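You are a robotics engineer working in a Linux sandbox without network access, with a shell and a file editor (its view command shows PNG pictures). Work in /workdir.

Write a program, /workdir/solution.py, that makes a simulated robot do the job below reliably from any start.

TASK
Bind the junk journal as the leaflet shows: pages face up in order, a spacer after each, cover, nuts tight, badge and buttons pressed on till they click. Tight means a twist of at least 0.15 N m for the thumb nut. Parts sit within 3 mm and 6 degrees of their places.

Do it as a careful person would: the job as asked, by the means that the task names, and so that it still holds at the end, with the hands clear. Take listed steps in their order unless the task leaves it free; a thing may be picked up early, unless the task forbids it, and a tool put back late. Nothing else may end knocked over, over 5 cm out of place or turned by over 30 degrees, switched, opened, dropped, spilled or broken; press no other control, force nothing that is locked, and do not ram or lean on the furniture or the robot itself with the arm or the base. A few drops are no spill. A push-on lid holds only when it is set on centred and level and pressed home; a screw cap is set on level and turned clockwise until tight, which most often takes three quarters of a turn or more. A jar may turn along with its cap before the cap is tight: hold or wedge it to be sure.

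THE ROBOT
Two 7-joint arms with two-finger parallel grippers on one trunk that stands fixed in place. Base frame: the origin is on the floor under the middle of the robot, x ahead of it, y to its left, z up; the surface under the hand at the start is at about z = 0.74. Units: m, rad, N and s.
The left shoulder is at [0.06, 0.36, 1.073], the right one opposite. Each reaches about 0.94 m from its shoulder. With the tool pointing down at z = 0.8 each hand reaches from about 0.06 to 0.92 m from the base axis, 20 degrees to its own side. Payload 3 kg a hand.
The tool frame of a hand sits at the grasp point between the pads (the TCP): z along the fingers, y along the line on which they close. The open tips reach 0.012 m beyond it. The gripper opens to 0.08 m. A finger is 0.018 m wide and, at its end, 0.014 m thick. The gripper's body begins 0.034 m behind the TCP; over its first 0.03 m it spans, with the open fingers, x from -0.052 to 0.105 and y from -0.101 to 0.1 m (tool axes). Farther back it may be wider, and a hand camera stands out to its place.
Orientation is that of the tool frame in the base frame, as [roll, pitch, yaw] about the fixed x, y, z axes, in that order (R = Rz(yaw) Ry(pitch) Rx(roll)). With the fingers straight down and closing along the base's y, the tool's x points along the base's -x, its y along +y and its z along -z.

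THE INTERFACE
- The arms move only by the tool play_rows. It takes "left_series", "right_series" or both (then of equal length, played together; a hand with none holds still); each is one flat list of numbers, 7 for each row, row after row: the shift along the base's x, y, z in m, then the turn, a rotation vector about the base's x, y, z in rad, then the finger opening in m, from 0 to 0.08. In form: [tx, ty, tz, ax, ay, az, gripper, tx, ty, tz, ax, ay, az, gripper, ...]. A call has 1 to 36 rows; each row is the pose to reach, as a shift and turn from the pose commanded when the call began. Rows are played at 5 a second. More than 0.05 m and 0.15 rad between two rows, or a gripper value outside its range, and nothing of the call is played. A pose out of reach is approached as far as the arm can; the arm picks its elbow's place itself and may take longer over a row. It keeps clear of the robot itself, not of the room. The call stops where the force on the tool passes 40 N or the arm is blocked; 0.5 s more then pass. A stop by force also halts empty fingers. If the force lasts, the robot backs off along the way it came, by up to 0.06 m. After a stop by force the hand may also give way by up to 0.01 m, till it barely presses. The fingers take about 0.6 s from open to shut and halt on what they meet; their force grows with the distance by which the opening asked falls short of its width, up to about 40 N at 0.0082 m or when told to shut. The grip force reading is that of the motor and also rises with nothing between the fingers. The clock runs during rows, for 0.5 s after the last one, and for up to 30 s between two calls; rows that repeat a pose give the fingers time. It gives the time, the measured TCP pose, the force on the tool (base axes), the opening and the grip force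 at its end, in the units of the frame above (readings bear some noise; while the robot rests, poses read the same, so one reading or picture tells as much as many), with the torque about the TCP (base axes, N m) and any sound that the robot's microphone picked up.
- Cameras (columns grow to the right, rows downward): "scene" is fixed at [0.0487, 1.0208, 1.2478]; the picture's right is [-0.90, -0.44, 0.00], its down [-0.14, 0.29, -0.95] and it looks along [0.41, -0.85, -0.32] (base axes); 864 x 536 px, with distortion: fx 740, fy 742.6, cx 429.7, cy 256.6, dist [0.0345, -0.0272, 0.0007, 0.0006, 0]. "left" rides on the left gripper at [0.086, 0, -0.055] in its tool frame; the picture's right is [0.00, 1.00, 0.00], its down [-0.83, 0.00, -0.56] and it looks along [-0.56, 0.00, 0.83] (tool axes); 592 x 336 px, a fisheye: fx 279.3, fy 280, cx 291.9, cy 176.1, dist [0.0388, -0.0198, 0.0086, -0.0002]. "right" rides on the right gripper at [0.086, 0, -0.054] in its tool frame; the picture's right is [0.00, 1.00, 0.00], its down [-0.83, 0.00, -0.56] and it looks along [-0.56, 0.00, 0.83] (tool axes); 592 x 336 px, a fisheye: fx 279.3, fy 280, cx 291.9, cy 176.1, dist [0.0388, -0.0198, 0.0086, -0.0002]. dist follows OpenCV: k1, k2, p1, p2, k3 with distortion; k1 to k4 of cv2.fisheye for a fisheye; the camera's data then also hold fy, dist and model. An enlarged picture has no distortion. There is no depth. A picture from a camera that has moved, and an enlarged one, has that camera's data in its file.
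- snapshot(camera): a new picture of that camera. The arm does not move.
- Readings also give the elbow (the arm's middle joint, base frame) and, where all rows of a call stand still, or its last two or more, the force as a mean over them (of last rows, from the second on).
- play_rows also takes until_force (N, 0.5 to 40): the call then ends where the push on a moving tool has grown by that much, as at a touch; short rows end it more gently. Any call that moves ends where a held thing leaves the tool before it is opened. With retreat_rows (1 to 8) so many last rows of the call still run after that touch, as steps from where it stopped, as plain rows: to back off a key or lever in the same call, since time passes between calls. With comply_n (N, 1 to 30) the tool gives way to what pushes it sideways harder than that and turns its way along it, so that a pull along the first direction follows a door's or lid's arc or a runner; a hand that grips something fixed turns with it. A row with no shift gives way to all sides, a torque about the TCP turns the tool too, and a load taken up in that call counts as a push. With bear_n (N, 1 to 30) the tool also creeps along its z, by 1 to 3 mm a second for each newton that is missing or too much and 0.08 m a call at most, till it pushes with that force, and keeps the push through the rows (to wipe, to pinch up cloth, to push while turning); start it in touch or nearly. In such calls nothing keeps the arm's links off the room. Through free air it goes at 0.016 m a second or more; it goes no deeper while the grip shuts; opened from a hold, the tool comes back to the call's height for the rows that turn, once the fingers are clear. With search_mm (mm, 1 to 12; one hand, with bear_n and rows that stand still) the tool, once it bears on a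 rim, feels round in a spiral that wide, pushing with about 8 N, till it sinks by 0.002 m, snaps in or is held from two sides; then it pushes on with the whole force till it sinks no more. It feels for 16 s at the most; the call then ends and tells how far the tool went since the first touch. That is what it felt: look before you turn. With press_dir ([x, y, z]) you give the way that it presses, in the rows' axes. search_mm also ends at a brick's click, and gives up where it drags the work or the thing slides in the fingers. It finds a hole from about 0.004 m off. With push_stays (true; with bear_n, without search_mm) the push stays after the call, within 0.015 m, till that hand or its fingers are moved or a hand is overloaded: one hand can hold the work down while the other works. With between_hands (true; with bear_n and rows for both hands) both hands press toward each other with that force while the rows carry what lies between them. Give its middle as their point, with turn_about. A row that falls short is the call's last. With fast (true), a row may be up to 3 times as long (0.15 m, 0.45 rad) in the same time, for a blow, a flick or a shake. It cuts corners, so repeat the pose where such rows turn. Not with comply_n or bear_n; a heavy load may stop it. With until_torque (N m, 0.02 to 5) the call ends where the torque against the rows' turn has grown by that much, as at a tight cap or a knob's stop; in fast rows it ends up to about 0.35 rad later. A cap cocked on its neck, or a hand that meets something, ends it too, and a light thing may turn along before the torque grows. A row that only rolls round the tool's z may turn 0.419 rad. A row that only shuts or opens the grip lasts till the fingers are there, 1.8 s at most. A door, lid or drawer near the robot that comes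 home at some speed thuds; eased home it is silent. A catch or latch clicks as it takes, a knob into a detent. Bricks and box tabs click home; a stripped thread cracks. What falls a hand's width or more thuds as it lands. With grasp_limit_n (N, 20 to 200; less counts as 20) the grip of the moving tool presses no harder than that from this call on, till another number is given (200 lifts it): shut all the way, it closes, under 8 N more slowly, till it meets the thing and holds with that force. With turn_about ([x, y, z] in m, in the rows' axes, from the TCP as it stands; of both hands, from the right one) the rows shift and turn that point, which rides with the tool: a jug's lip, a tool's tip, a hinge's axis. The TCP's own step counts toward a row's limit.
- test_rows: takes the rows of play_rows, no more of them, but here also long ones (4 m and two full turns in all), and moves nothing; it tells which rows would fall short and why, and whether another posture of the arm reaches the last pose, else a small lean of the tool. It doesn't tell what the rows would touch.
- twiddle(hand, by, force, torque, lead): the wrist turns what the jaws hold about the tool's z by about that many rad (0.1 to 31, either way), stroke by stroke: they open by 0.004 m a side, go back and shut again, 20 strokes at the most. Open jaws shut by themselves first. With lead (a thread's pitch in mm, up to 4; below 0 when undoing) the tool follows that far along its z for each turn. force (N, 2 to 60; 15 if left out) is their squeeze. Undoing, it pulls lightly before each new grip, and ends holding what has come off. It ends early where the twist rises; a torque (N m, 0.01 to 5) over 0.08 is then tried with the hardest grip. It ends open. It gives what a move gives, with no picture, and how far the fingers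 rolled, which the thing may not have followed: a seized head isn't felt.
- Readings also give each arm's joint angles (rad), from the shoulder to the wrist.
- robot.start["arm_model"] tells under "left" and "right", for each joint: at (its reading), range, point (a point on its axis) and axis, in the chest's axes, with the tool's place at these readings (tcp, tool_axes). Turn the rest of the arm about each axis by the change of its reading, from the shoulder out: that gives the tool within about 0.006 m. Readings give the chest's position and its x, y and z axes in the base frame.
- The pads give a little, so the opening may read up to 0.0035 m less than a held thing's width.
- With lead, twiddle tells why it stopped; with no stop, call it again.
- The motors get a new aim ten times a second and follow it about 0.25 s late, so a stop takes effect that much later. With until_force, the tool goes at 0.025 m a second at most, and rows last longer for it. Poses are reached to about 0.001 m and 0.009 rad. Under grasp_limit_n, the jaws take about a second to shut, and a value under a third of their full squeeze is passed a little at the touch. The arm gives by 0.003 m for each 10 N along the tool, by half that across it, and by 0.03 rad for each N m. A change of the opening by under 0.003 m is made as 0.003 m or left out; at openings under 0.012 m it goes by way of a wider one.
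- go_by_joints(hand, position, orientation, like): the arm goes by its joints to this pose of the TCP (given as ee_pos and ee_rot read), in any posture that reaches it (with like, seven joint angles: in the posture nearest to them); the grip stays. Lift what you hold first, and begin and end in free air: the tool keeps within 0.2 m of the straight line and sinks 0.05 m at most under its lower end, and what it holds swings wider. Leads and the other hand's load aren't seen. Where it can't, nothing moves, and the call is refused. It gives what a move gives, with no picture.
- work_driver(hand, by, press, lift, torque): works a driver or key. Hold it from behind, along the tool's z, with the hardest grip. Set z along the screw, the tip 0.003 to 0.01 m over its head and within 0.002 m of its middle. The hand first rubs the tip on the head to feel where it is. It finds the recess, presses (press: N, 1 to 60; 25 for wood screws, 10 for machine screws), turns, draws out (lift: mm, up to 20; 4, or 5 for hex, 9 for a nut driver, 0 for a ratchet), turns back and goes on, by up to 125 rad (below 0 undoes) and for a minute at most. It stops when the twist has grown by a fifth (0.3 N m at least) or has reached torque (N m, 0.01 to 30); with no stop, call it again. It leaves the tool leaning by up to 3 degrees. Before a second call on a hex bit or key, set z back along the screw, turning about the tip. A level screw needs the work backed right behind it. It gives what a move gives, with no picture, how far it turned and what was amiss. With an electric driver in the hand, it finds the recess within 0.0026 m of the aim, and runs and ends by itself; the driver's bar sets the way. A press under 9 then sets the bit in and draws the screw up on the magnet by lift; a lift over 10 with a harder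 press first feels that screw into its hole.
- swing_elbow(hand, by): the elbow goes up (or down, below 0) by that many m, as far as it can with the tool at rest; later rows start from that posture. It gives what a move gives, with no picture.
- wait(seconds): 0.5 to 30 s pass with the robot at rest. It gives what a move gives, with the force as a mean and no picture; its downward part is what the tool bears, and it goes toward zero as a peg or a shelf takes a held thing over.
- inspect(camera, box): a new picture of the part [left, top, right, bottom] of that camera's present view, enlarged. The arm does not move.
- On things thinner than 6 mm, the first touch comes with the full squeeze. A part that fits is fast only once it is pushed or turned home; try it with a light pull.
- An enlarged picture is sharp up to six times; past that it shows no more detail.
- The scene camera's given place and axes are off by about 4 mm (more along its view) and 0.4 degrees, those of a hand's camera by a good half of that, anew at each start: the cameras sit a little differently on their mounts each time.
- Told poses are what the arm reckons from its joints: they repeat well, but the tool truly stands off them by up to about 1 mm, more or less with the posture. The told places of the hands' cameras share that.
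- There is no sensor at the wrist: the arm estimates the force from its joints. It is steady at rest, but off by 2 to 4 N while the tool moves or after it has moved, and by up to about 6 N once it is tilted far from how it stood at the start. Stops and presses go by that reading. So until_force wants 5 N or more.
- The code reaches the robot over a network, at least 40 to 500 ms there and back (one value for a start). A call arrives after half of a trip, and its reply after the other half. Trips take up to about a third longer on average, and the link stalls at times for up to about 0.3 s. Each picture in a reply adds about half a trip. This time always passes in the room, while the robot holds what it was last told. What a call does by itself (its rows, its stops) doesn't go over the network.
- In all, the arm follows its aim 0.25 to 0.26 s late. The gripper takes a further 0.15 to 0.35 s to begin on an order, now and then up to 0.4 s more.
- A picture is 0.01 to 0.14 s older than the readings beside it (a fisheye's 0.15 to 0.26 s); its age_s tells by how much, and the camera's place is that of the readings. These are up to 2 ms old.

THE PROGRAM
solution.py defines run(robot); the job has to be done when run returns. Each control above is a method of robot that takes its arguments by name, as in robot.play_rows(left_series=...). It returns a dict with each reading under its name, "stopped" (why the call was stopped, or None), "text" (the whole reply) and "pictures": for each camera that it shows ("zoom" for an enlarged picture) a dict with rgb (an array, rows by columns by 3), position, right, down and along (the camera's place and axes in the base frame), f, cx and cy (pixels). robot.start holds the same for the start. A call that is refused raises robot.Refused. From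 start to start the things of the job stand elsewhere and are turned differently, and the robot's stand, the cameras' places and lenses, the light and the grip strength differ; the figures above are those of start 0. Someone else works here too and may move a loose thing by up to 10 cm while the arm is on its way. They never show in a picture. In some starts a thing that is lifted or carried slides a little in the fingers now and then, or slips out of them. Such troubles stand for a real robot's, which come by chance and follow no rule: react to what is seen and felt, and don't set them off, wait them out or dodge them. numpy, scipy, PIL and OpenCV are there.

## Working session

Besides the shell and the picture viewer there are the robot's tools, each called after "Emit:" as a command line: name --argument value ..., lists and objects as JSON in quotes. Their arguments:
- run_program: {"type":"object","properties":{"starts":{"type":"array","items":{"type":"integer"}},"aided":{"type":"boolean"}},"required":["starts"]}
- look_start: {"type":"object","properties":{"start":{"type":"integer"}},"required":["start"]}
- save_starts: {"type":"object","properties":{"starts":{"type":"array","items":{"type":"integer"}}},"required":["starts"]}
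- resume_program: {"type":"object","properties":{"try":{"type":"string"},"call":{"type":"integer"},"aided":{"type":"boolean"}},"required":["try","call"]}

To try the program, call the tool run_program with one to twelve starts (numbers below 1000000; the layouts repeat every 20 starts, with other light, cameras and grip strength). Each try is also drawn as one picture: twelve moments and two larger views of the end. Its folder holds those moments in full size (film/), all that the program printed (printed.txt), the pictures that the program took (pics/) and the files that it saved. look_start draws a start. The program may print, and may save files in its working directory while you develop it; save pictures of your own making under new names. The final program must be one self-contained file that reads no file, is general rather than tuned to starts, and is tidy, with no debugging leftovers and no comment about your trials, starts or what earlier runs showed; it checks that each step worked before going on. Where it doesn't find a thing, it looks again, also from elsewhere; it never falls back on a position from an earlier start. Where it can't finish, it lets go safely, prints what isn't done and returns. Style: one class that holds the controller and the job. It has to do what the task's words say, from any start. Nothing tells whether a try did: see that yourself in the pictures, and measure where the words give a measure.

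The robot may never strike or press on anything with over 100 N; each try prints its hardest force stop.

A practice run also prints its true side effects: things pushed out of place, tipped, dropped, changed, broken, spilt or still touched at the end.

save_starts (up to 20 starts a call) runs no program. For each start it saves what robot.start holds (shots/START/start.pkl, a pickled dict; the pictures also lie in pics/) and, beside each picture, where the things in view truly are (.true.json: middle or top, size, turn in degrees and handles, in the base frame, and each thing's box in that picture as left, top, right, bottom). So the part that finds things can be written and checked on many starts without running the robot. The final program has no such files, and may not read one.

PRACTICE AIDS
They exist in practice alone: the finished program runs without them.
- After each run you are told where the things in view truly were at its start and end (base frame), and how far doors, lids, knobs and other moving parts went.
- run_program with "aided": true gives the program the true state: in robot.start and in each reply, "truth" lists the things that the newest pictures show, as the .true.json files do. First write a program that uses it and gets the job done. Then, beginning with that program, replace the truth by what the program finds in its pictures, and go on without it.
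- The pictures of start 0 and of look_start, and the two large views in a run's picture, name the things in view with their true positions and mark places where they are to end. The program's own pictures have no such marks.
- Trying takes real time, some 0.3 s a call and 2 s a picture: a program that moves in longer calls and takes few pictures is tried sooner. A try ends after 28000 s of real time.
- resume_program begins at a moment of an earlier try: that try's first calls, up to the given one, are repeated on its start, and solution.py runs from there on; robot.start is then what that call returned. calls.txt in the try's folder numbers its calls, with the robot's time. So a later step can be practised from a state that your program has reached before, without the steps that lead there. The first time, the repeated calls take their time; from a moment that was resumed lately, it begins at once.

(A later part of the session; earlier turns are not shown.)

```bash
cd /workdir; wc -l src/*.py; cat src/1_head.py
```

```text
  431 src/1_head.py
  231 src/2_ctrl.py
  394 src/3_job.py
 1056 total
"""Binds the junk journal: pages and spacers, cover, thumb nuts, badge and buttons.

Lengths are in mm, angles in rad; a pose is a 4 x 4 matrix. A part's frame lies in the middle of
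its underside, with x toward its top end (the cut corners of a page, the crown of the mask).
"""
import cv2
import numpy as np
from scipy.spatial.transform import Rotation

PAGE_ORDER = ("blue", "red", "yellow", "green", "purple")
# The range of hue (degrees), of saturation and of brightness (0 to 1) of each part's upper face.
COLOURS = {"blue": (165, 260, 0.15, 1, 0, 1), "red": (-15, 19, 0.5, 1, 0, 1), "yellow": (32, 62, 0.5, 1, 0.4, 1),
           "green": (68, 160, 0.25, 1, 0, 1), "purple": (265, 343, 0.2, 1, 0, 1), "cover": (0, 360, 0, 0.35, 0, 0.55),
           "spacer": (5, 36, 0.2, 0.62, 0, 1), "badge": (25, 60, 0.4, 1, 0, 1), "nut": (0, 360, 0, 1, 0, 1),
           "button": (0, 360, 0, 0.5, 0.3, 1)}
TWIST = 0.3                       # N m on a nut: twice what counts as tight, as the arm feels it only roughly
TABLE_GUESS = 740.0
TIP = 12.0                        # the fingertips, beyond the tool's frame
CARRY = 110.0                     # height over the table at which the tool clears the posts
BACK_TOP, POST_TOP, POST_RADIUS = 20.0, 76.0, 2.5
POSTS = ((42.0, 19.0), (-42.0, 19.0))
BADGE_STUD = (0.0, -9.0)
BUTTON_STUDS = ((47.0, -11.0), (-47.0, -11.0))
SHOULDER = {"left": np.array([60.0, 360.0, 1073.0]), "right": np.array([60.0, -360.0, 1073.0])}
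SIDE = {"left": 1.0, "right": -1.0}
DOWN = np.diag([-1.0, 1.0, -1.0, 1.0])
# The undersides of the gripper's body, its rear box, its camera and its wrist: x from, x to, half width, z.
GRIPPER = ((-22, 22, 94, -34), (-24, 24, 102, -42), (-54, -24, 45, -44), (74, 111, 15, -50), (-50, 50, 100, -105))
BODY = np.array([(x, y, z) for low, high, half, z in GRIPPER
                 for x in np.linspace(low, high, 8) for y in np.linspace(-half, half, half // 3 + 1)])


# ---------------------------------------------------------------- poses

def pose(x=0.0, y=0.0, z=0.0, yaw=0.0, pitch=0.0):
    matrix = np.eye(4)
    matrix[:3, :3] = Rotation.from_euler("yz", [pitch, yaw]).as_matrix()
    matrix[:3, 3] = x, y, z
    return matrix


def nudge(six):
    """The pose of a shift and a rotation vector."""
    matrix = np.eye(4)
    matrix[:3, :3] = cv2.Rodrigues(np.array(six[3:], float))[0]
    matrix[:3, 3] = six[:3]
    return matrix


def six_of(matrix):
    return np.r_[matrix[:3, 3], Rotation.from_matrix(matrix[:3, :3]).as_rotvec()]


def inv(matrix):
    return np.linalg.inv(matrix)


def apply(matrix, points):
    return np.asarray(points, float) @ matrix[:3, :3].T + matrix[:3, 3]


def yaw_of(matrix):
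    return np.arctan2(matrix[1, 0], matrix[0, 0])


def lean_of(matrix):
    return np.arccos(np.clip(abs(matrix[2, 2]), 0.0, 1.0))


def levelled(matrix):
    return pose(*matrix[:3, 3], yaw_of(matrix))


def at_height(matrix, z):
    return pose(z=z - matrix[2, 3]) @ matrix


def wrap(angle, middle=0.0, period=2 * np.pi):
    return (angle - middle + period / 2) % period - period / 2 + middle


def apart(first, second):
    """The level distance between two poses."""
    return np.linalg.norm(first[:2, 3] - second[:2, 3])


OVERLOOK = pose(z=POST_TOP + 18) @ DOWN     # the tool, in the jig's frame, when its camera checks the book


# ---------------------------------------------------------------- shapes
# Edges are rows of nine numbers: a point, the edge's direction there, and the normal of the face
# that has to be turned to the camera for the edge to show.

def rim(corners, z, step, closed=True, wall=False):
    """Edge samples along an anticlockwise polygon; with wall, only where its wall is seen."""
    corners = np.array(corners, float)
    ends = np.roll(corners, -1, axis=0)
    rows = []
    for a, b in list(zip(corners, ends))[:None if closed else -1]:
        length = np.linalg.norm(b - a)
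        along = (b - a) / length
        facing = (along[1], -along[0], 0) if wall else (0, 0, 1)
        count = max(1, round(length / step))
        rows += [(*(a + (b - a) * (i + 0.5) / count), z, *along, 0, *facing) for i in range(count)]
    return np.array(rows)


def box(x, y, half_x, half_y):
    return [(x - half_x, y - half_y), (x + half_x, y - half_y), (x + half_x, y + half_y), (x - half_x, y + half_y)]


def circle(x, y, radius, count):
    turn = np.arange(count) * 2 * np.pi / count
    return np.c_[x + radius * np.cos(turn), y + radius * np.sin(turn)]


def ring(x, y, radius, z, count, wall=False):
    return rim(circle(x, y, radius / np.cos(np.pi / count), count), z, np.inf, wall=wall)


def slab(corners, height, step):
    return np.vstack([rim(corners, height, step), rim(corners, 0.0, 2 * step, wall=True)])


def post_edges(eye):
    """The outline of the two round-tipped posts, as seen from eye."""
    rows = []
    for x, y in POSTS:
        ball = np.array([x, y, POST_TOP - POST_RADIUS])
        sight = (eye - ball) / np.linalg.norm(eye - ball)
        across = np.cross([0, 0, 1], sight)
        across /= np.linalg.norm(across)
        up = np.cross(sight, across)
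        for drop in (1, 2, 3, 4, 5, 6, 7, 8, 9):
            rows += [(*(ball + side * POST_RADIUS * across - [0, 0, drop]), 0, 0, 1, *sight) for side in (-1, 1)]
        for turn in np.linspace(0.2, np.pi - 0.2, 8):
            out = np.cos(turn) * across + np.sin(turn) * up
            rows.append((*(ball + POST_RADIUS * out), *np.cross(sight, out), *sight))
    return np.array(rows)


def dome_edges(eye):
    """The upper outline of a button, as seen from eye: its rim, or its dome where that stands out."""
    middle, axes = np.array([0, 0, 5.0]), np.array([7.7, 7.7, 4.0])
    sight = (eye - middle) / np.linalg.norm(eye - middle)
    across = np.cross([0, 0, 1], sight + 1e-6)
    across /= np.linalg.norm(across)
    rows = []
    for x, y in circle(0, 0, 1.0, 48):
        out = x * across + y * np.cross(sight, across)
        on_rim, on_dome = 8.5 * out * [1, 1, 0] / np.linalg.norm(out[:2]), axes ** 2 * out / np.linalg.norm(axes * out)
        point = on_dome if out[2] > 0 and on_dome @ out > on_rim @ out else on_rim
        rows.append((*(middle + point), *np.cross(sight, out), *sight))
    return np.array(rows)


SHEET = [(-68, -28), (59, -28), (68, -19), (68, 19), (59, 28), (-68, 28)]
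STRIP = box(0, 0, 53, 7)
PLATE = box(0, 0, 90, 50)
HALF_MASK = [(22.6, 2.2), (21.7, 3.8), (20.3, 5.4), (18.7, 6.8), (16.7, 8.1), (14.9, 9.0), (12.8, 9.85), (9.0, 10.8),
             (4.2, 11.4), (0.6, 11.4), (0.7, 13.4), (0.2, 14.4), (-1.3, 15.15), (-3.4, 15.6), (-5.8, 15.45),
             (-7.4, 14.9), (-8.8, 14.2), (-10.0, 13.2), (-10.7, 12.0), (-11.0, 10.2), (-13.6, 9.4), (-16.0, 8.25),
             (-17.7, 7.2), (-19.5, 5.8), (-21.7, 3.3), (-22.6, 1.9)]
MASK = [(23.4, 0)] + HALF_MASK + [(-23.4, 0)] + [(x, -y) for x, y in HALF_MASK[::-1]]
BLOCKS = ([box(x, y, 7.95, 4.2) for x in (-56, 50) for y in (-32.7, 32.7)]
          + [box(x, 0, 4.65, 13.9) for x in (-73.2, 73.2)])

# outline, top: the upper face; edges: all sharp edges; rounded: gives the outline of round features;
# width: across the grip; tips: how far over its underside the fingertips hold it;
# grain, turns: the steps of a search in place and in yaw.
SHAPES = {
    "jig": dict(outline=PLATE, top=5.0, rounded=post_edges, edges=np.vstack(
        [rim(PLATE, 5.0, 7)] + [rim(block, 19.3, 4) for block in BLOCKS] + [ring(0, y, 3.5, 6.4, 10) for y in (-41, 41)])),
    "posts": dict(outline=box(0, 19, 46, 4), top=POST_TOP, rounded=post_edges, edges=np.zeros((0, 9))),
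    "foot": dict(top=0.0, edges=rim([(0, -60), (0, 60)], 0.0, 3, closed=False)),
    "page": dict(outline=SHEET, top=2.5, width=56.0, tips=-1.0, least=0.58, grain=2.0, turns=range(0, 360, 3), edges=np.vstack(
        [slab(SHEET, 2.5, 3)] + [ring(x, y, 2.9, 2.5, 20) for x, y in POSTS])),
    "cover": dict(outline=SHEET, top=4.0, width=56.0, tips=-1.0, least=0.64, grain=2.0, turns=range(0, 360, 3), edges=np.vstack(
        [slab(SHEET, 4.0, 3), rim(box(0, 10, 65, 0.65), 4.0, 8), rim(box(*BADGE_STUD, 2.85, 2.85), 7.6, 2)]
        + [ring(x, y, 2.9, 4.0, 12) for x, y in POSTS] + [ring(x, y, 1.2, 8.9, 6) for x, y in BUTTON_STUDS])),
    "spacer": dict(outline=STRIP, top=6.0, width=14.0, tips=1.0, least=0.52, grain=1.5, turns=range(-90, 90, 3), edges=np.vstack(
        [slab(STRIP, 6.0, 2.5)] + [ring(x, 0, 2.95, 6.0, 24) for x, _ in POSTS])),
    "nut": dict(outline=circle(0, 0, 11.2, 24), top=12.0, width=22.5, tips=5.5, least=0.64, grain=1.0, turns=[0], edges=np.vstack(
        [ring(0, 0, 10.7, 12.0, 48), ring(0, 0, 3.36, 12.0, 32), ring(0, 0, 11.0, 3.0, 32, wall=True)])),
    "button": dict(outline=circle(0, 0, 8.5, 24), top=5.0, width=17.0, tips=1.0, least=0.62, grain=0.8, turns=[0], rounded=dome_edges,
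                   edges=ring(0, 0, 8.5, 0.1, 48, wall=True)),
    "badge": dict(outline=MASK, top=8.0, width=31.0, tips=2.0, least=0.48, grain=1.2, turns=range(0, 360, 5), edges=slab(MASK, 8.0, 1.5)),
}


def kind_of(name):
    return "page" if name in PAGE_ORDER else name


def is_round(kind):
    return kind in ("nut", "button")


def is_long(kind):
    return kind in ("page", "cover", "spacer")


def edges_of(kind, eye):
    """The edges of a shape that are turned to eye (in its frame)."""
    shape = SHAPES[kind]
    edges = np.vstack([shape["edges"], shape["rounded"](eye)]) if "rounded" in shape else shape["edges"]
    sight = eye - edges[:, :3]
    return edges[(sight * edges[:, 6:]).sum(axis=1) > 0.1 * np.linalg.norm(sight, axis=1)]


# ---------------------------------------------------------------- pictures

def project(view, points):
    """Pixels of points given in the camera's frame."""
    x, y, z = np.moveaxis(points, -1, 0)
    if view["dist"] is None:
        scale = 1 / np.maximum(z, 1.0)
    else:
        radius = np.maximum(np.hypot(x, y), 1e-9)
        angle = np.arctan2(radius, z)
        scale = angle * np.polyval([*view["dist"][::-1], 1.0], angle ** 2) / radius
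    return np.stack([view["cx"] + view["fx"] * x * scale, view["cy"] + view["fy"] * y * scale], axis=-1)


def sample(image, pixels):
    pixels = pixels.astype(np.float32)
    return cv2.remap(image, pixels[..., 0], pixels[..., 1], cv2.INTER_LINEAR, borderMode=cv2.BORDER_REPLICATE)


def in_sight(view, points):
    """Which points of the base frame lie in the picture and are not hidden by the gripper."""
    seen = apply(inv(view["camera"]), points)
    pixels = project(view, seen)
    height, width = view["image"].shape[:2]
    clear = (seen[..., 2] > 10) & ((pixels > 3) & (pixels < [width - 4, height - 4])).all(axis=-1)
    to_tool = inv(view["tool"])
    eye = apply(to_tool, view["camera"][:3, 3])
    rays = apply(to_tool, points) - eye + 1e-9
    half = view["opening"] / 2
    for side in (-1, 1):
        for corners in (((-10, half - 0.3, -6), (10, half + 15.5, 13)), ((-12, half + 7, -38), (12, half + 26, -5)),
                        ((-24, -1, -90), (24, 104, -35))):
            steps = [(np.multiply(corner, (1, side, 1)) - eye) / rays for corner in corners]
            enter, leave = np.minimum(*steps).max(axis=-1), np.maximum(*steps).min(axis=-1)
            clear &= (enter > leave) | (enter > 0.99) | (leave < 0)
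    return clear


def plan_view(view, plane, half, grain):
    """The picture as drawn on a square of a pose's x-y plane: the colours, and where they are seen."""
    steps = grain * np.arange(-round(half / grain), round(half / grain) + 1)
    points = apply(plane, np.stack(np.meshgrid(steps, steps, [0.0], indexing="ij"), axis=-1)[:, :, 0])
    spread = grain * view["fx"] / np.linalg.norm(plane[:3, 3] - view["camera"][:3, 3])
    image = cv2.GaussianBlur(view["image"], (0, 0), 0.35 * spread) if spread > 1.5 else view["image"]
    seen = cv2.resize(in_sight(view, points[::3, ::3]).astype(np.uint8), points.shape[:2], interpolation=cv2.INTER_NEAREST)
    return sample(image, project(view, apply(inv(view["camera"]), points))), seen > 0


def edge_maps(colours, seen):
    """How clear an edge runs through each cell of a plan view, for each of twelve directions."""
    logs = cv2.GaussianBlur(np.log(colours + 15), (0, 0), 0.7)
    by_x, by_y = np.gradient(logs, axis=(0, 1))
    xx, xy, yy = (np.einsum("ijk,ijk->ij", a, b) for a, b in ((by_x, by_x), (by_x, by_y), (by_y, by_y)))
    slopes = [np.sqrt(abs(xx * cos ** 2 + 2 * xy * cos * sin + yy * sin ** 2)) for cos, sin in circle(0, 0, 1, 24)[:12].tolist()]
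    clear = [np.maximum(slopes[index - 6] - slopes[index], 0) for index in range(12)]
    return [np.where(seen, value / (value + 0.05), np.float32(0.25)) for value in clear]


def match_scores(maps, edges, yaw, grain, span):
    """How well the edges, turned by yaw, fit with their origin at each cell within span of the maps' middle."""
    half = round(span / grain)
    corners = np.round(apply(pose(yaw=yaw), edges[:, :3])[:, :2] / grain).astype(int) + len(maps[0]) // 2 - half
    bins = np.round((np.arctan2(edges[:, 4], edges[:, 3]) + yaw) * 12 / np.pi).astype(int) % 12
    total = np.zeros((2 * half + 1, 2 * half + 1), np.float32)
    for (i, j), index in zip(corners.tolist(), bins):
        total += maps[index][i:i + len(total), j:j + len(total)]
    return total / len(edges)


def top_edges(kind, eye):
    """The upper edges of a shape, cast from eye (in its frame) onto the plane of its top."""
    edges = edges_of(kind, eye)
    edges = edges[(edges[:, 8] > 0) & (abs(edges[:, 5]) < 0.9)]
    edges[:, :3] = eye + (edges[:, :3] - eye) * (eye[2] - SHAPES[kind]["top"]) / (eye[2] - edges[:, 2:3])
    return edges


def match(view, kind, guess, span, yaws=(0.0,), grain=0.7, count=1):
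    """The scores and poses, best first, at which a shape matches the picture in the guess's plane, within span of it."""
    eye = apply(inv(guess), view["camera"][:3, 3])
    edge_sets = [top_edges(kind, apply(pose(yaw=-yaw), eye)) for yaw in yaws]
    size = max(np.linalg.norm(edges[:, :2], axis=1).max() for edges in edge_sets) + span + 2 * grain
    maps = edge_maps(*plan_view(view, guess @ pose(z=SHAPES[kind]["top"]), size, grain))
    scores = np.array([match_scores(maps, edges, yaw, grain, span) for edges, yaw in zip(edge_sets, yaws)])
    best = scores.max(axis=0)
    peaks = np.argwhere(best == cv2.dilate(best, np.ones((11, 11), np.uint8)))
    peaks = peaks[np.argsort(-best[tuple(peaks.T)])[:count]]
    return [(float(best[i, j]), guess @ pose(grain * (i - len(best) // 2), grain * (j - len(best) // 2),
                                             yaw=yaws[scores[:, i, j].argmax()])) for i, j in peaks]


def best_match(view, kind, guesses, span, yaws=(0.0,), grain=0.7):
    return max((match(view, kind, guess, span, yaws, grain)[0] for guess in guesses), key=lambda found: found[0])


def along_sight(view, kind, where, z):
    """The pose at height z that looks the same from the camera, but for its size."""
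    eye, top = view["camera"][:3, 3], apply(where, [0, 0, SHAPES[kind]["top"]])
    return pose(*(eye - top) * (z - where[2, 3]) / (eye[2] - top[2])) @ where


def trace(view, kind, where, reach):
    """Looks across each edge that should show, as far as reach, for the edge in the picture.

    Gives the model's points, the pixels found, the directions looked along, the pixels to a mm,
    and the edges' contrast (zero where there is none).
    """
    edges = edges_of(kind, apply(inv(where), view["camera"][:3, 3]))
    edges = edges[in_sight(view, apply(where, edges[:, :3]))]
    if len(edges) < 12:
        return None
    to_camera = inv(view["camera"]) @ where
    points = apply(to_camera, edges[:, :3])
    pixels = project(view, points)
    along = project(view, apply(to_camera, edges[:, :3] + 0.1 * edges[:, 3:6])) - pixels
    along /= np.linalg.norm(along, axis=1, keepdims=True)
    across = along[:, ::-1] * [-1, 1]
    scale = view["fx"] / np.linalg.norm(points, axis=1)
    width = np.maximum(reach * scale, 1.0)[:, None]
    count = int(4 * width.max()) + 6
    offsets = 0.5 * np.arange(-count, count + 1)
    line = pixels[:, None] + offsets[:, None] * across[:, None]
    stride = np.clip(0.15 * scale, 0.7, 2.0)[:, None, None] * along[:, None]
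    profile = sum(sample(view["image"], line + i * stride) for i in range(-2, 3)) / 5
    slope = np.linalg.norm(profile[:, 4:] - profile[:, :-4], axis=2)
    contrast = (slope / (profile[:, 2:-2].mean(axis=2) + 40))[:, 1:-1]
    before, middle, after, offsets = slope[:, :-2], slope[:, 1:-1], slope[:, 2:], offsets[3:-3]
    merit = (middle >= before) * (middle > after) * (contrast > 0.035) * contrast / (contrast + 0.15)
    merit = merit * np.exp(-0.5 * (offsets / width) ** 2) * (abs(offsets) < 2 * width + 1)
    peak = np.arange(len(edges)), merit.argmax(axis=1)
    bend = np.minimum(before[peak] - 2 * middle[peak] + after[peak], -1e-6)
    found = offsets[peak[1]] + np.clip(0.25 * (before[peak] - after[peak]) / bend, -0.5, 0.5)
    return edges[:, :3], pixels + found[:, None] * across, across, scale, contrast[peak] * (merit[peak] > 0)


def solve(misfit, start, slack, tolerance):
    """Robust least squares; slack is how far each unknown is expected to stray from zero."""
    values, slack = np.array(start, float), np.array(slack, float)
    for _ in range(4):
        errors, weights = misfit(values)
        slopes = np.array([(misfit(values + step)[0] - errors) / 1e-3 for step in np.diag(1e-3 * slack)]).T
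        weights = weights / (1 + (errors / tolerance) ** 2) / tolerance ** 2
        normal = slopes.T @ (weights[:, None] * slopes) + np.eye(len(values))
        values -= slack * np.linalg.solve(normal, slopes.T @ (weights * errors) + values / slack)
    return values


def edge_errors(view, where, traced):
    """The distances in mm between traced edges and those of the model, and their weights."""
    points, found, across, scale, contrast = traced
    pixels = project(view, apply(inv(view["camera"]) @ where, points))
    return ((pixels - found) * across).sum(axis=1) / scale, contrast / (contrast + 0.1)


def fit(views, kind, guess, slack, reach=1.5):
    """Lays a shape's edges on those in the pictures; gives its pose and the share of edges found there."""
    values = np.zeros(6)
    for width in np.geomspace(reach, 0.25, 6):
        traces = [(view, trace(view, kind, guess @ nudge(values), width)) for view in views]
        traces = [(view, traced) for view, traced in traces if traced]
        if not traces:
            return guess, 0.0

        def misfit(trial):
            where = guess @ nudge(trial)
            return np.hstack([edge_errors(view, where, traced) for view, traced in traces])

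        values = solve(misfit, values, slack, 0.5 * width)
    errors, weights = misfit(values)
    scale = np.hstack([traced[3] for _, traced in traces])
    near = abs(errors) < np.maximum(0.45 if kind == "nut" else 0.25, 0.9 / scale)
    return guess @ nudge(values), float(np.mean(near & (weights > 0)))


def has_colour(view, name, where):
    """Whether the upper face of what lies there has the colour of that part."""
    shape = SHAPES[kind_of(name)]
    points = apply(where, [(part * x, part * y, shape["top"]) for part in (0.6, 0.7, 0.85)
                           for x, y in rim(shape["outline"], 0, 4)[:, :2]])
    seen = in_sight(view, points)
    if seen.mean() < 0.3:
        return False
    colours = sample(view["image"], project(view, apply(inv(view["camera"]), points[seen]))[None])
    hue, saturation, brightness = cv2.cvtColor(np.median(colours, axis=1)[None] / 255, cv2.COLOR_RGB2HSV)[0, 0]
    lows, highs = np.reshape(COLOURS[name], (3, 2)).T
    values = np.array([lows[0] + (hue - lows[0]) % 360, saturation, min(brightness, 1)])
    return bool(((lows <= values) & (values <= highs)).all())


def sightings(view, kind, middle, span):
    """The scores and poses, best first, of what has the outline of a kind of part, within span of a point on the table."""
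    shape = SHAPES[kind]
    rough = [found for z in ((3.0, 14.0) if is_long(kind) else (0.0,)) for found in match(
        view, kind, pose(z=z) @ pose(*middle), span, np.radians(shape["turns"]), shape["grain"], count=12)]
    fine = np.radians({"badge": range(0, 360, 3), "spacer": range(-3, 4), "nut": [0], "button": [0]}.get(
        kind, [*range(-3, 4), *range(177, 184)]))
    found = []
    for score, where in sorted(rough, key=lambda item: -item[0]):
        if score > 0.42 and all(apart(where, other) > 10 for _, other in found):
            guesses = [along_sight(view, kind, where, middle[2] + z) for z in (0, 5, 9.5, 14)]
            found.append(best_match(view, kind, guesses, 4, fine, 0.6))
    return sorted([item for item in found if item[0] > shape["least"]], key=lambda item: -item[0])


def clutter_map(view, plane, half):
    """How clear an edge lies at each mm of a square of the plane: the borders of things show, soft shadows don't."""
    return np.clip(4 * np.max(edge_maps(*plan_view(view, plane, half, 1.0)), axis=0) - 2, 0, 1)


def slack_of(kind, shift=3.0, height=3.0, lean=0.05):
    """How far a fit may shift, lift, lean and turn a kind of part."""
    return shift, shift, height, lean, lean, 1e-4 if is_round(kind) else 0.05


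class Slipped(Exception):
    """The part has left the fingers."""


class Unfinished(Exception):
    """A step could not be done."""
```

```bash
cd /workdir; cat src/2_ctrl.py
```

```text
class Binder:
    """The controller of both arms and the job."""

    def __init__(self, robot):
        self.robot = robot
        self.reading = robot.start
        self.opening = {hand: 80.0 for hand in SIDE}
        self.lens = {hand: robot.start["pictures"][hand] for hand in SIDE}
        self.mount = {hand: inv(self.start_tool(hand)) @ self.told_camera(self.lens[hand]) for hand in SIDE}
        self.mount_error = {hand: np.eye(4) for hand in SIDE}
        self.table = TABLE_GUESS
        self.jig = None
        self.jig_for = {}
        self.play_in_jig = np.eye(4)      # the loose back cover, in the jig's frame
        self.stack_top = BACK_TOP
        self.leaflet = pose(x=160)        # its foot, in the jig's frame: close behind until it has been seen
        self.hand = None                  # the hand at work
        self.grip_width = None            # the opening at which it holds a part
        self.resting_place = None         # where that part can be put down
        self.hints = {name: [] for name in COLOURS}
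        self.heard = ""

    # ------------------------------------------------------------ arms

    def start_tool(self, hand):
        tool = self.tool(hand)
        axes = np.array(self.robot.start["arm_model"][hand]["tool_axes"]) @ self.robot.start["chest axes"]
        tool[:3, :3] = Rotation.from_matrix(axes.T).as_matrix()
        return tool

    def tool(self, hand):
        tool = pose(*np.multiply(self.reading[hand + "_ee_pos"], 1000))
        tool[:3, :3] = Rotation.from_euler("xyz", self.reading[hand + "_ee_rot"]).as_matrix()
        return tool

    def width(self, hand):
        return 1000 * self.reading[hand + "_width"]

    def heading(self, hand, tool):
        """The tool's yaw, unwrapped to the range through which that wrist turns."""
        return wrap(yaw_of(tool @ DOWN), -1.4 * SIDE[hand])

    def play(self, hand, tools, **options):
        """Plays one row for each tool pose; gives the reason of a stop, if any."""
        start = self.tool(hand)
        series = []
        for tool in tools:
            turn = Rotation.from_matrix(tool[:3, :3] @ start[:3, :3].T).as_rotvec()
            series += [*(tool[:3, 3] - start[:3, 3]) / 1000, *turn, self.opening[hand] / 1000]
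        self.reading = self.robot.play_rows(**{hand + "_series": [float(value) for value in series]}, **options)
        self.heard += str(self.reading.get("heard", ""))
        if self.grip_width is not None and self.width(hand) < 0.6 * self.grip_width:
            self.grip_width = None
            raise Slipped
        return self.reading["stopped"]

    def move(self, hand, *goals, pace=40.0, rest=1, **options):
        """Goes along straight lines through the goals, by pace mm a row; gives the reason of a stop, if any."""
        tools, last = [], self.tool(hand)
        for goal in goals:
            turn = self.heading(hand, goal) - self.heading(hand, last)
            lean = six_of(inv(last) @ pose(yaw=-turn) @ goal)[3:]
            shift = goal[:3, 3] - last[:3, 3]
            count = int(max(np.linalg.norm(shift) / pace, (abs(turn) + np.linalg.norm(lean)) / 0.13)) + 1
            for part in np.arange(1, count + 1) / count:
                tool = pose(yaw=part * turn) @ last @ nudge([0, 0, 0, *(part * lean)])
                tool[:3, 3] = last[:3, 3] + part * shift
                tools.append(tool)
            last = goal
        while tools:
            count = 20 if abs(self.heading(hand, last) - self.heading(hand, self.tool(hand))) > 2.5 else 30
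            rows, tools = tools[:count], tools[count:]
            stop = self.play(hand, rows + ([] if tools else [last] * rest), **options)
            if stop:
                return stop
        return None

    def settle(self, hand, goal):
        """Goes to the goal and takes out what the arm fell short by; tells whether it got there."""
        for _ in range(4):
            self.move(hand, goal, pace=15.0, rest=2)
            error = six_of(inv(goal) @ self.tool(hand))
            if np.linalg.norm(error[:2]) < 0.3 and abs(error[2]) < 0.5 and np.linalg.norm(error[3:]) < 0.004:
                break
        return np.linalg.norm(error[:3]) < 2 and np.linalg.norm(error[3:]) < 0.03

    def lower(self, hand, goal, force=8):
        """Goes down to the goal or until it touches; gives the height that is left."""
        last = np.inf
        while self.move(hand, goal, pace=5.0, until_force=force) and self.tool(hand)[2, 3] < last - 0.8:
            last = self.tool(hand)[2, 3]
        return self.tool(hand)[2, 3] - goal[2, 3]

    def lift(self, hand, height, pace=10.0):
        self.move(hand, pose(z=height) @ self.tool(hand), pace=pace, rest=0)

    def travel(self, hand, goal):
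        """Goes up, over and down to the goal, clear of the posts."""
        start, safe = self.tool(hand), self.table + CARRY
        goals = [goal]
        if apart(start, goal) > 15 or abs(self.heading(hand, goal) - self.heading(hand, start)) > 0.3:
            goals = [at_height(tool, safe) for tool in (start, goal) if tool[2, 3] < safe - 3] + goals
        return self.move(hand, *goals, rest=3)

    def set_fingers(self, hand, opening, **options):
        self.opening[hand] = opening
        self.play(hand, [self.tool(hand)] * 3, **options)

    def park(self, hand):
        self.travel(hand, pose(350, 430 * SIDE[hand], self.table + 280) @ DOWN)

    def use(self, hand):
        """Gets the other arm out of the way, and takes the jig's place as this arm reckons it."""
        if hand != self.hand:
            self.park("left" if hand == "right" else "right")
            self.hand = hand
        if hand in self.jig_for:
            self.jig = self.jig_for[hand]
            self.table = self.jig[2, 3]

    def in_reach(self, hand, tool):
        wrist = tool[:3, 3] - 207 * tool[:3, 2] - SHOULDER[hand]
        roll = SIDE[hand] * (self.heading(hand, tool) - np.arctan2(wrist[1], wrist[0]))
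        return np.linalg.norm(wrist) < 795 and -3.3 < roll < 1.75

    # ------------------------------------------------------------ cameras

    @staticmethod
    def told_camera(picture):
        camera = pose(*np.multiply(picture["position"], 1000))
        camera[:3, :3] = Rotation.from_matrix(np.c_[picture["right"], picture["down"], picture["along"]]).as_matrix()
        return camera

    def view_of(self, hand, picture):
        told = self.told_camera(picture)
        return dict(camera=told @ self.mount_error[hand], tool=told @ inv(self.mount[hand]), opening=self.width(hand),
                    image=cv2.GaussianBlur(picture["rgb"].astype(np.float32), (0, 0), 0.7),
                    fx=picture["f"], fy=picture.get("fy", picture["f"]), cx=picture["cx"], cy=picture["cy"],
                    dist=picture.get("dist"))

    def snapshot(self, hand):
        return self.view_of(hand, self.robot.snapshot(camera=hand)["pictures"][hand])

    def close_up(self, hand, points):
        """An enlarged picture that takes in these points."""
        lens = self.view_of(hand, self.lens[hand])
        camera = self.tool(hand) @ self.mount[hand] @ self.mount_error[hand]
        pixels = project(lens, apply(inv(camera), points))
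        size = np.array(lens["image"].shape[1::-1])
        middle = np.clip((pixels.min(axis=0) + pixels.max(axis=0)) / 2, 30, size - 30)
        half = np.maximum(np.ptp(pixels, axis=0) / 2, 40)
        corners = np.r_[np.maximum(middle - half, 0), np.minimum(middle + half, size)]
        reply = self.robot.inspect(camera=hand, box=[int(value) for value in corners])
        return self.view_of(hand, reply["pictures"]["zoom"])

    def close_up_of(self, hand, kind, where, margin=6.0):
        shape = SHAPES[kind]
        half_x, half_y = np.abs(shape["outline"]).max(axis=0) + margin
        return self.close_up(hand, apply(where, [(x, y, shape["top"]) for x, y in box(0, 0, half_x, half_y)]))

    def aim(self, hand, point, distance, yaw=0.0, pitch=0.6):
        """Points the camera at a point, from straight above as far as pitch (0.6) and the arm's reach allow."""
        for lean in np.arange(pitch, -0.31, -0.1):
            tool = pose(yaw=yaw, pitch=lean) @ DOWN
            tool[:3, 3] = point - apply(tool @ self.mount[hand], [0, 0, distance])
            if self.in_reach(hand, tool):
                break
        self.travel(hand, tool)

    # ------------------------------------------------------------ the jig

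    def find_jig(self):
        for x, y in ((580, -130), (480, -250), (680, -50), (580, -350), (580, 100)):
            hand = "right" if y < 0 else "left"
            self.use(hand)
            self.aim(hand, np.array([x, y, self.table]), 410)
            view = self.snapshot(hand)
            _, guess = match(view, "jig", pose(x, y, self.table), 230, np.radians(np.arange(-24, 25, 3)), grain=2.0)[0]
            view = self.close_up_of(hand, "jig", guess, margin=25)
            _, guess = match(view, "jig", guess, 12, np.radians(np.arange(-3, 3.1, 0.5)))[0]
            guess, share = fit([view], "jig", guess, slack_of("jig"))
            if share > 0.6:
                self.jig = at_height(levelled(guess), self.table)
                return
        raise Unfinished("the jig with the back cover was not found")

    def calibrate(self, hand):
        """Finds how the camera sits on the hand, and where this arm meets the jig, from several sides."""
        self.use(hand)
        middle, yaw = apply(self.jig, [0, 0, 25]), yaw_of(self.jig)
        looks = []
        for turn, pitch in ((0.0, 0.6), (0.9, 0.2), (-0.9, 0.2), (0.0, -0.15), (0.0, None)):
            if pitch is None:
                self.travel(hand, self.jig @ OVERLOOK)
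            else:
                self.aim(hand, middle, 235, yaw + turn, pitch)
            view = self.close_up_of(hand, "jig", self.jig)
            _, guess = match(view, "jig", self.jig, 10, np.radians(np.arange(-1.5, 1.6, 0.5)))[0]
            where, share = fit([view], "jig", guess, slack_of("jig"))
            if share > 0.6:
                looks.append((view["camera"], inv(view["camera"]) @ where))
        if len(looks) < 4 or share <= 0.6:
            raise Unfinished("the %s camera could not be calibrated on the jig" % hand)

        def misfit(values):
            jig = self.jig @ nudge(values[6:])
            errors = np.hstack([six_of(inv(jig) @ camera @ nudge(values[:6]) @ seen) * [1, 1, 1, 300, 300, 300]
                                for camera, seen in looks])
            return errors, np.ones_like(errors)

        slack = [2.5] * 3 + [0.005] * 3 + [8, 8, 3, 5e-4, 5e-4, 0.03]
        values = solve(misfit, solve(misfit, np.zeros(12), slack, 3.0), slack, 0.4)
        self.mount_error[hand] = nudge(values[:6])
        camera, seen = looks[-1]
        tips = camera @ self.mount_error[hand] @ seen @ pose(y=POSTS[0][1], z=POST_TOP)
        jig = levelled(tips) @ pose(y=-POSTS[0][1], z=-POST_TOP)
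        self.note("calibrated", hand, values * ([1] * 3 + [1000] * 3 + [1] * 3 + [1000] * 3), six_of(jig), misfit(values)[0].std())

        # A touch on the back cover tells how the heights that the camera gives stand to the fingertips.
        self.opening[hand] = 10.0
        self.settle(hand, jig @ pose(z=CARRY - 20) @ DOWN)
        rise = self.lower(hand, jig @ pose(z=BACK_TOP + TIP - 4) @ DOWN, force=6) - 4
        self.note("touch", rise)
        if abs(rise) > 3.5:
            raise Unfinished("the back cover was not felt where it was seen")
        self.mount_error[hand] = inv(self.mount[hand]) @ pose(z=-rise) @ self.mount[hand] @ self.mount_error[hand]
        self.jig_for[hand] = pose(z=rise) @ jig
        self.use(hand)
        self.move(hand, self.jig @ OVERLOOK, pace=20.0)
        self.opening[hand] = 80.0
```

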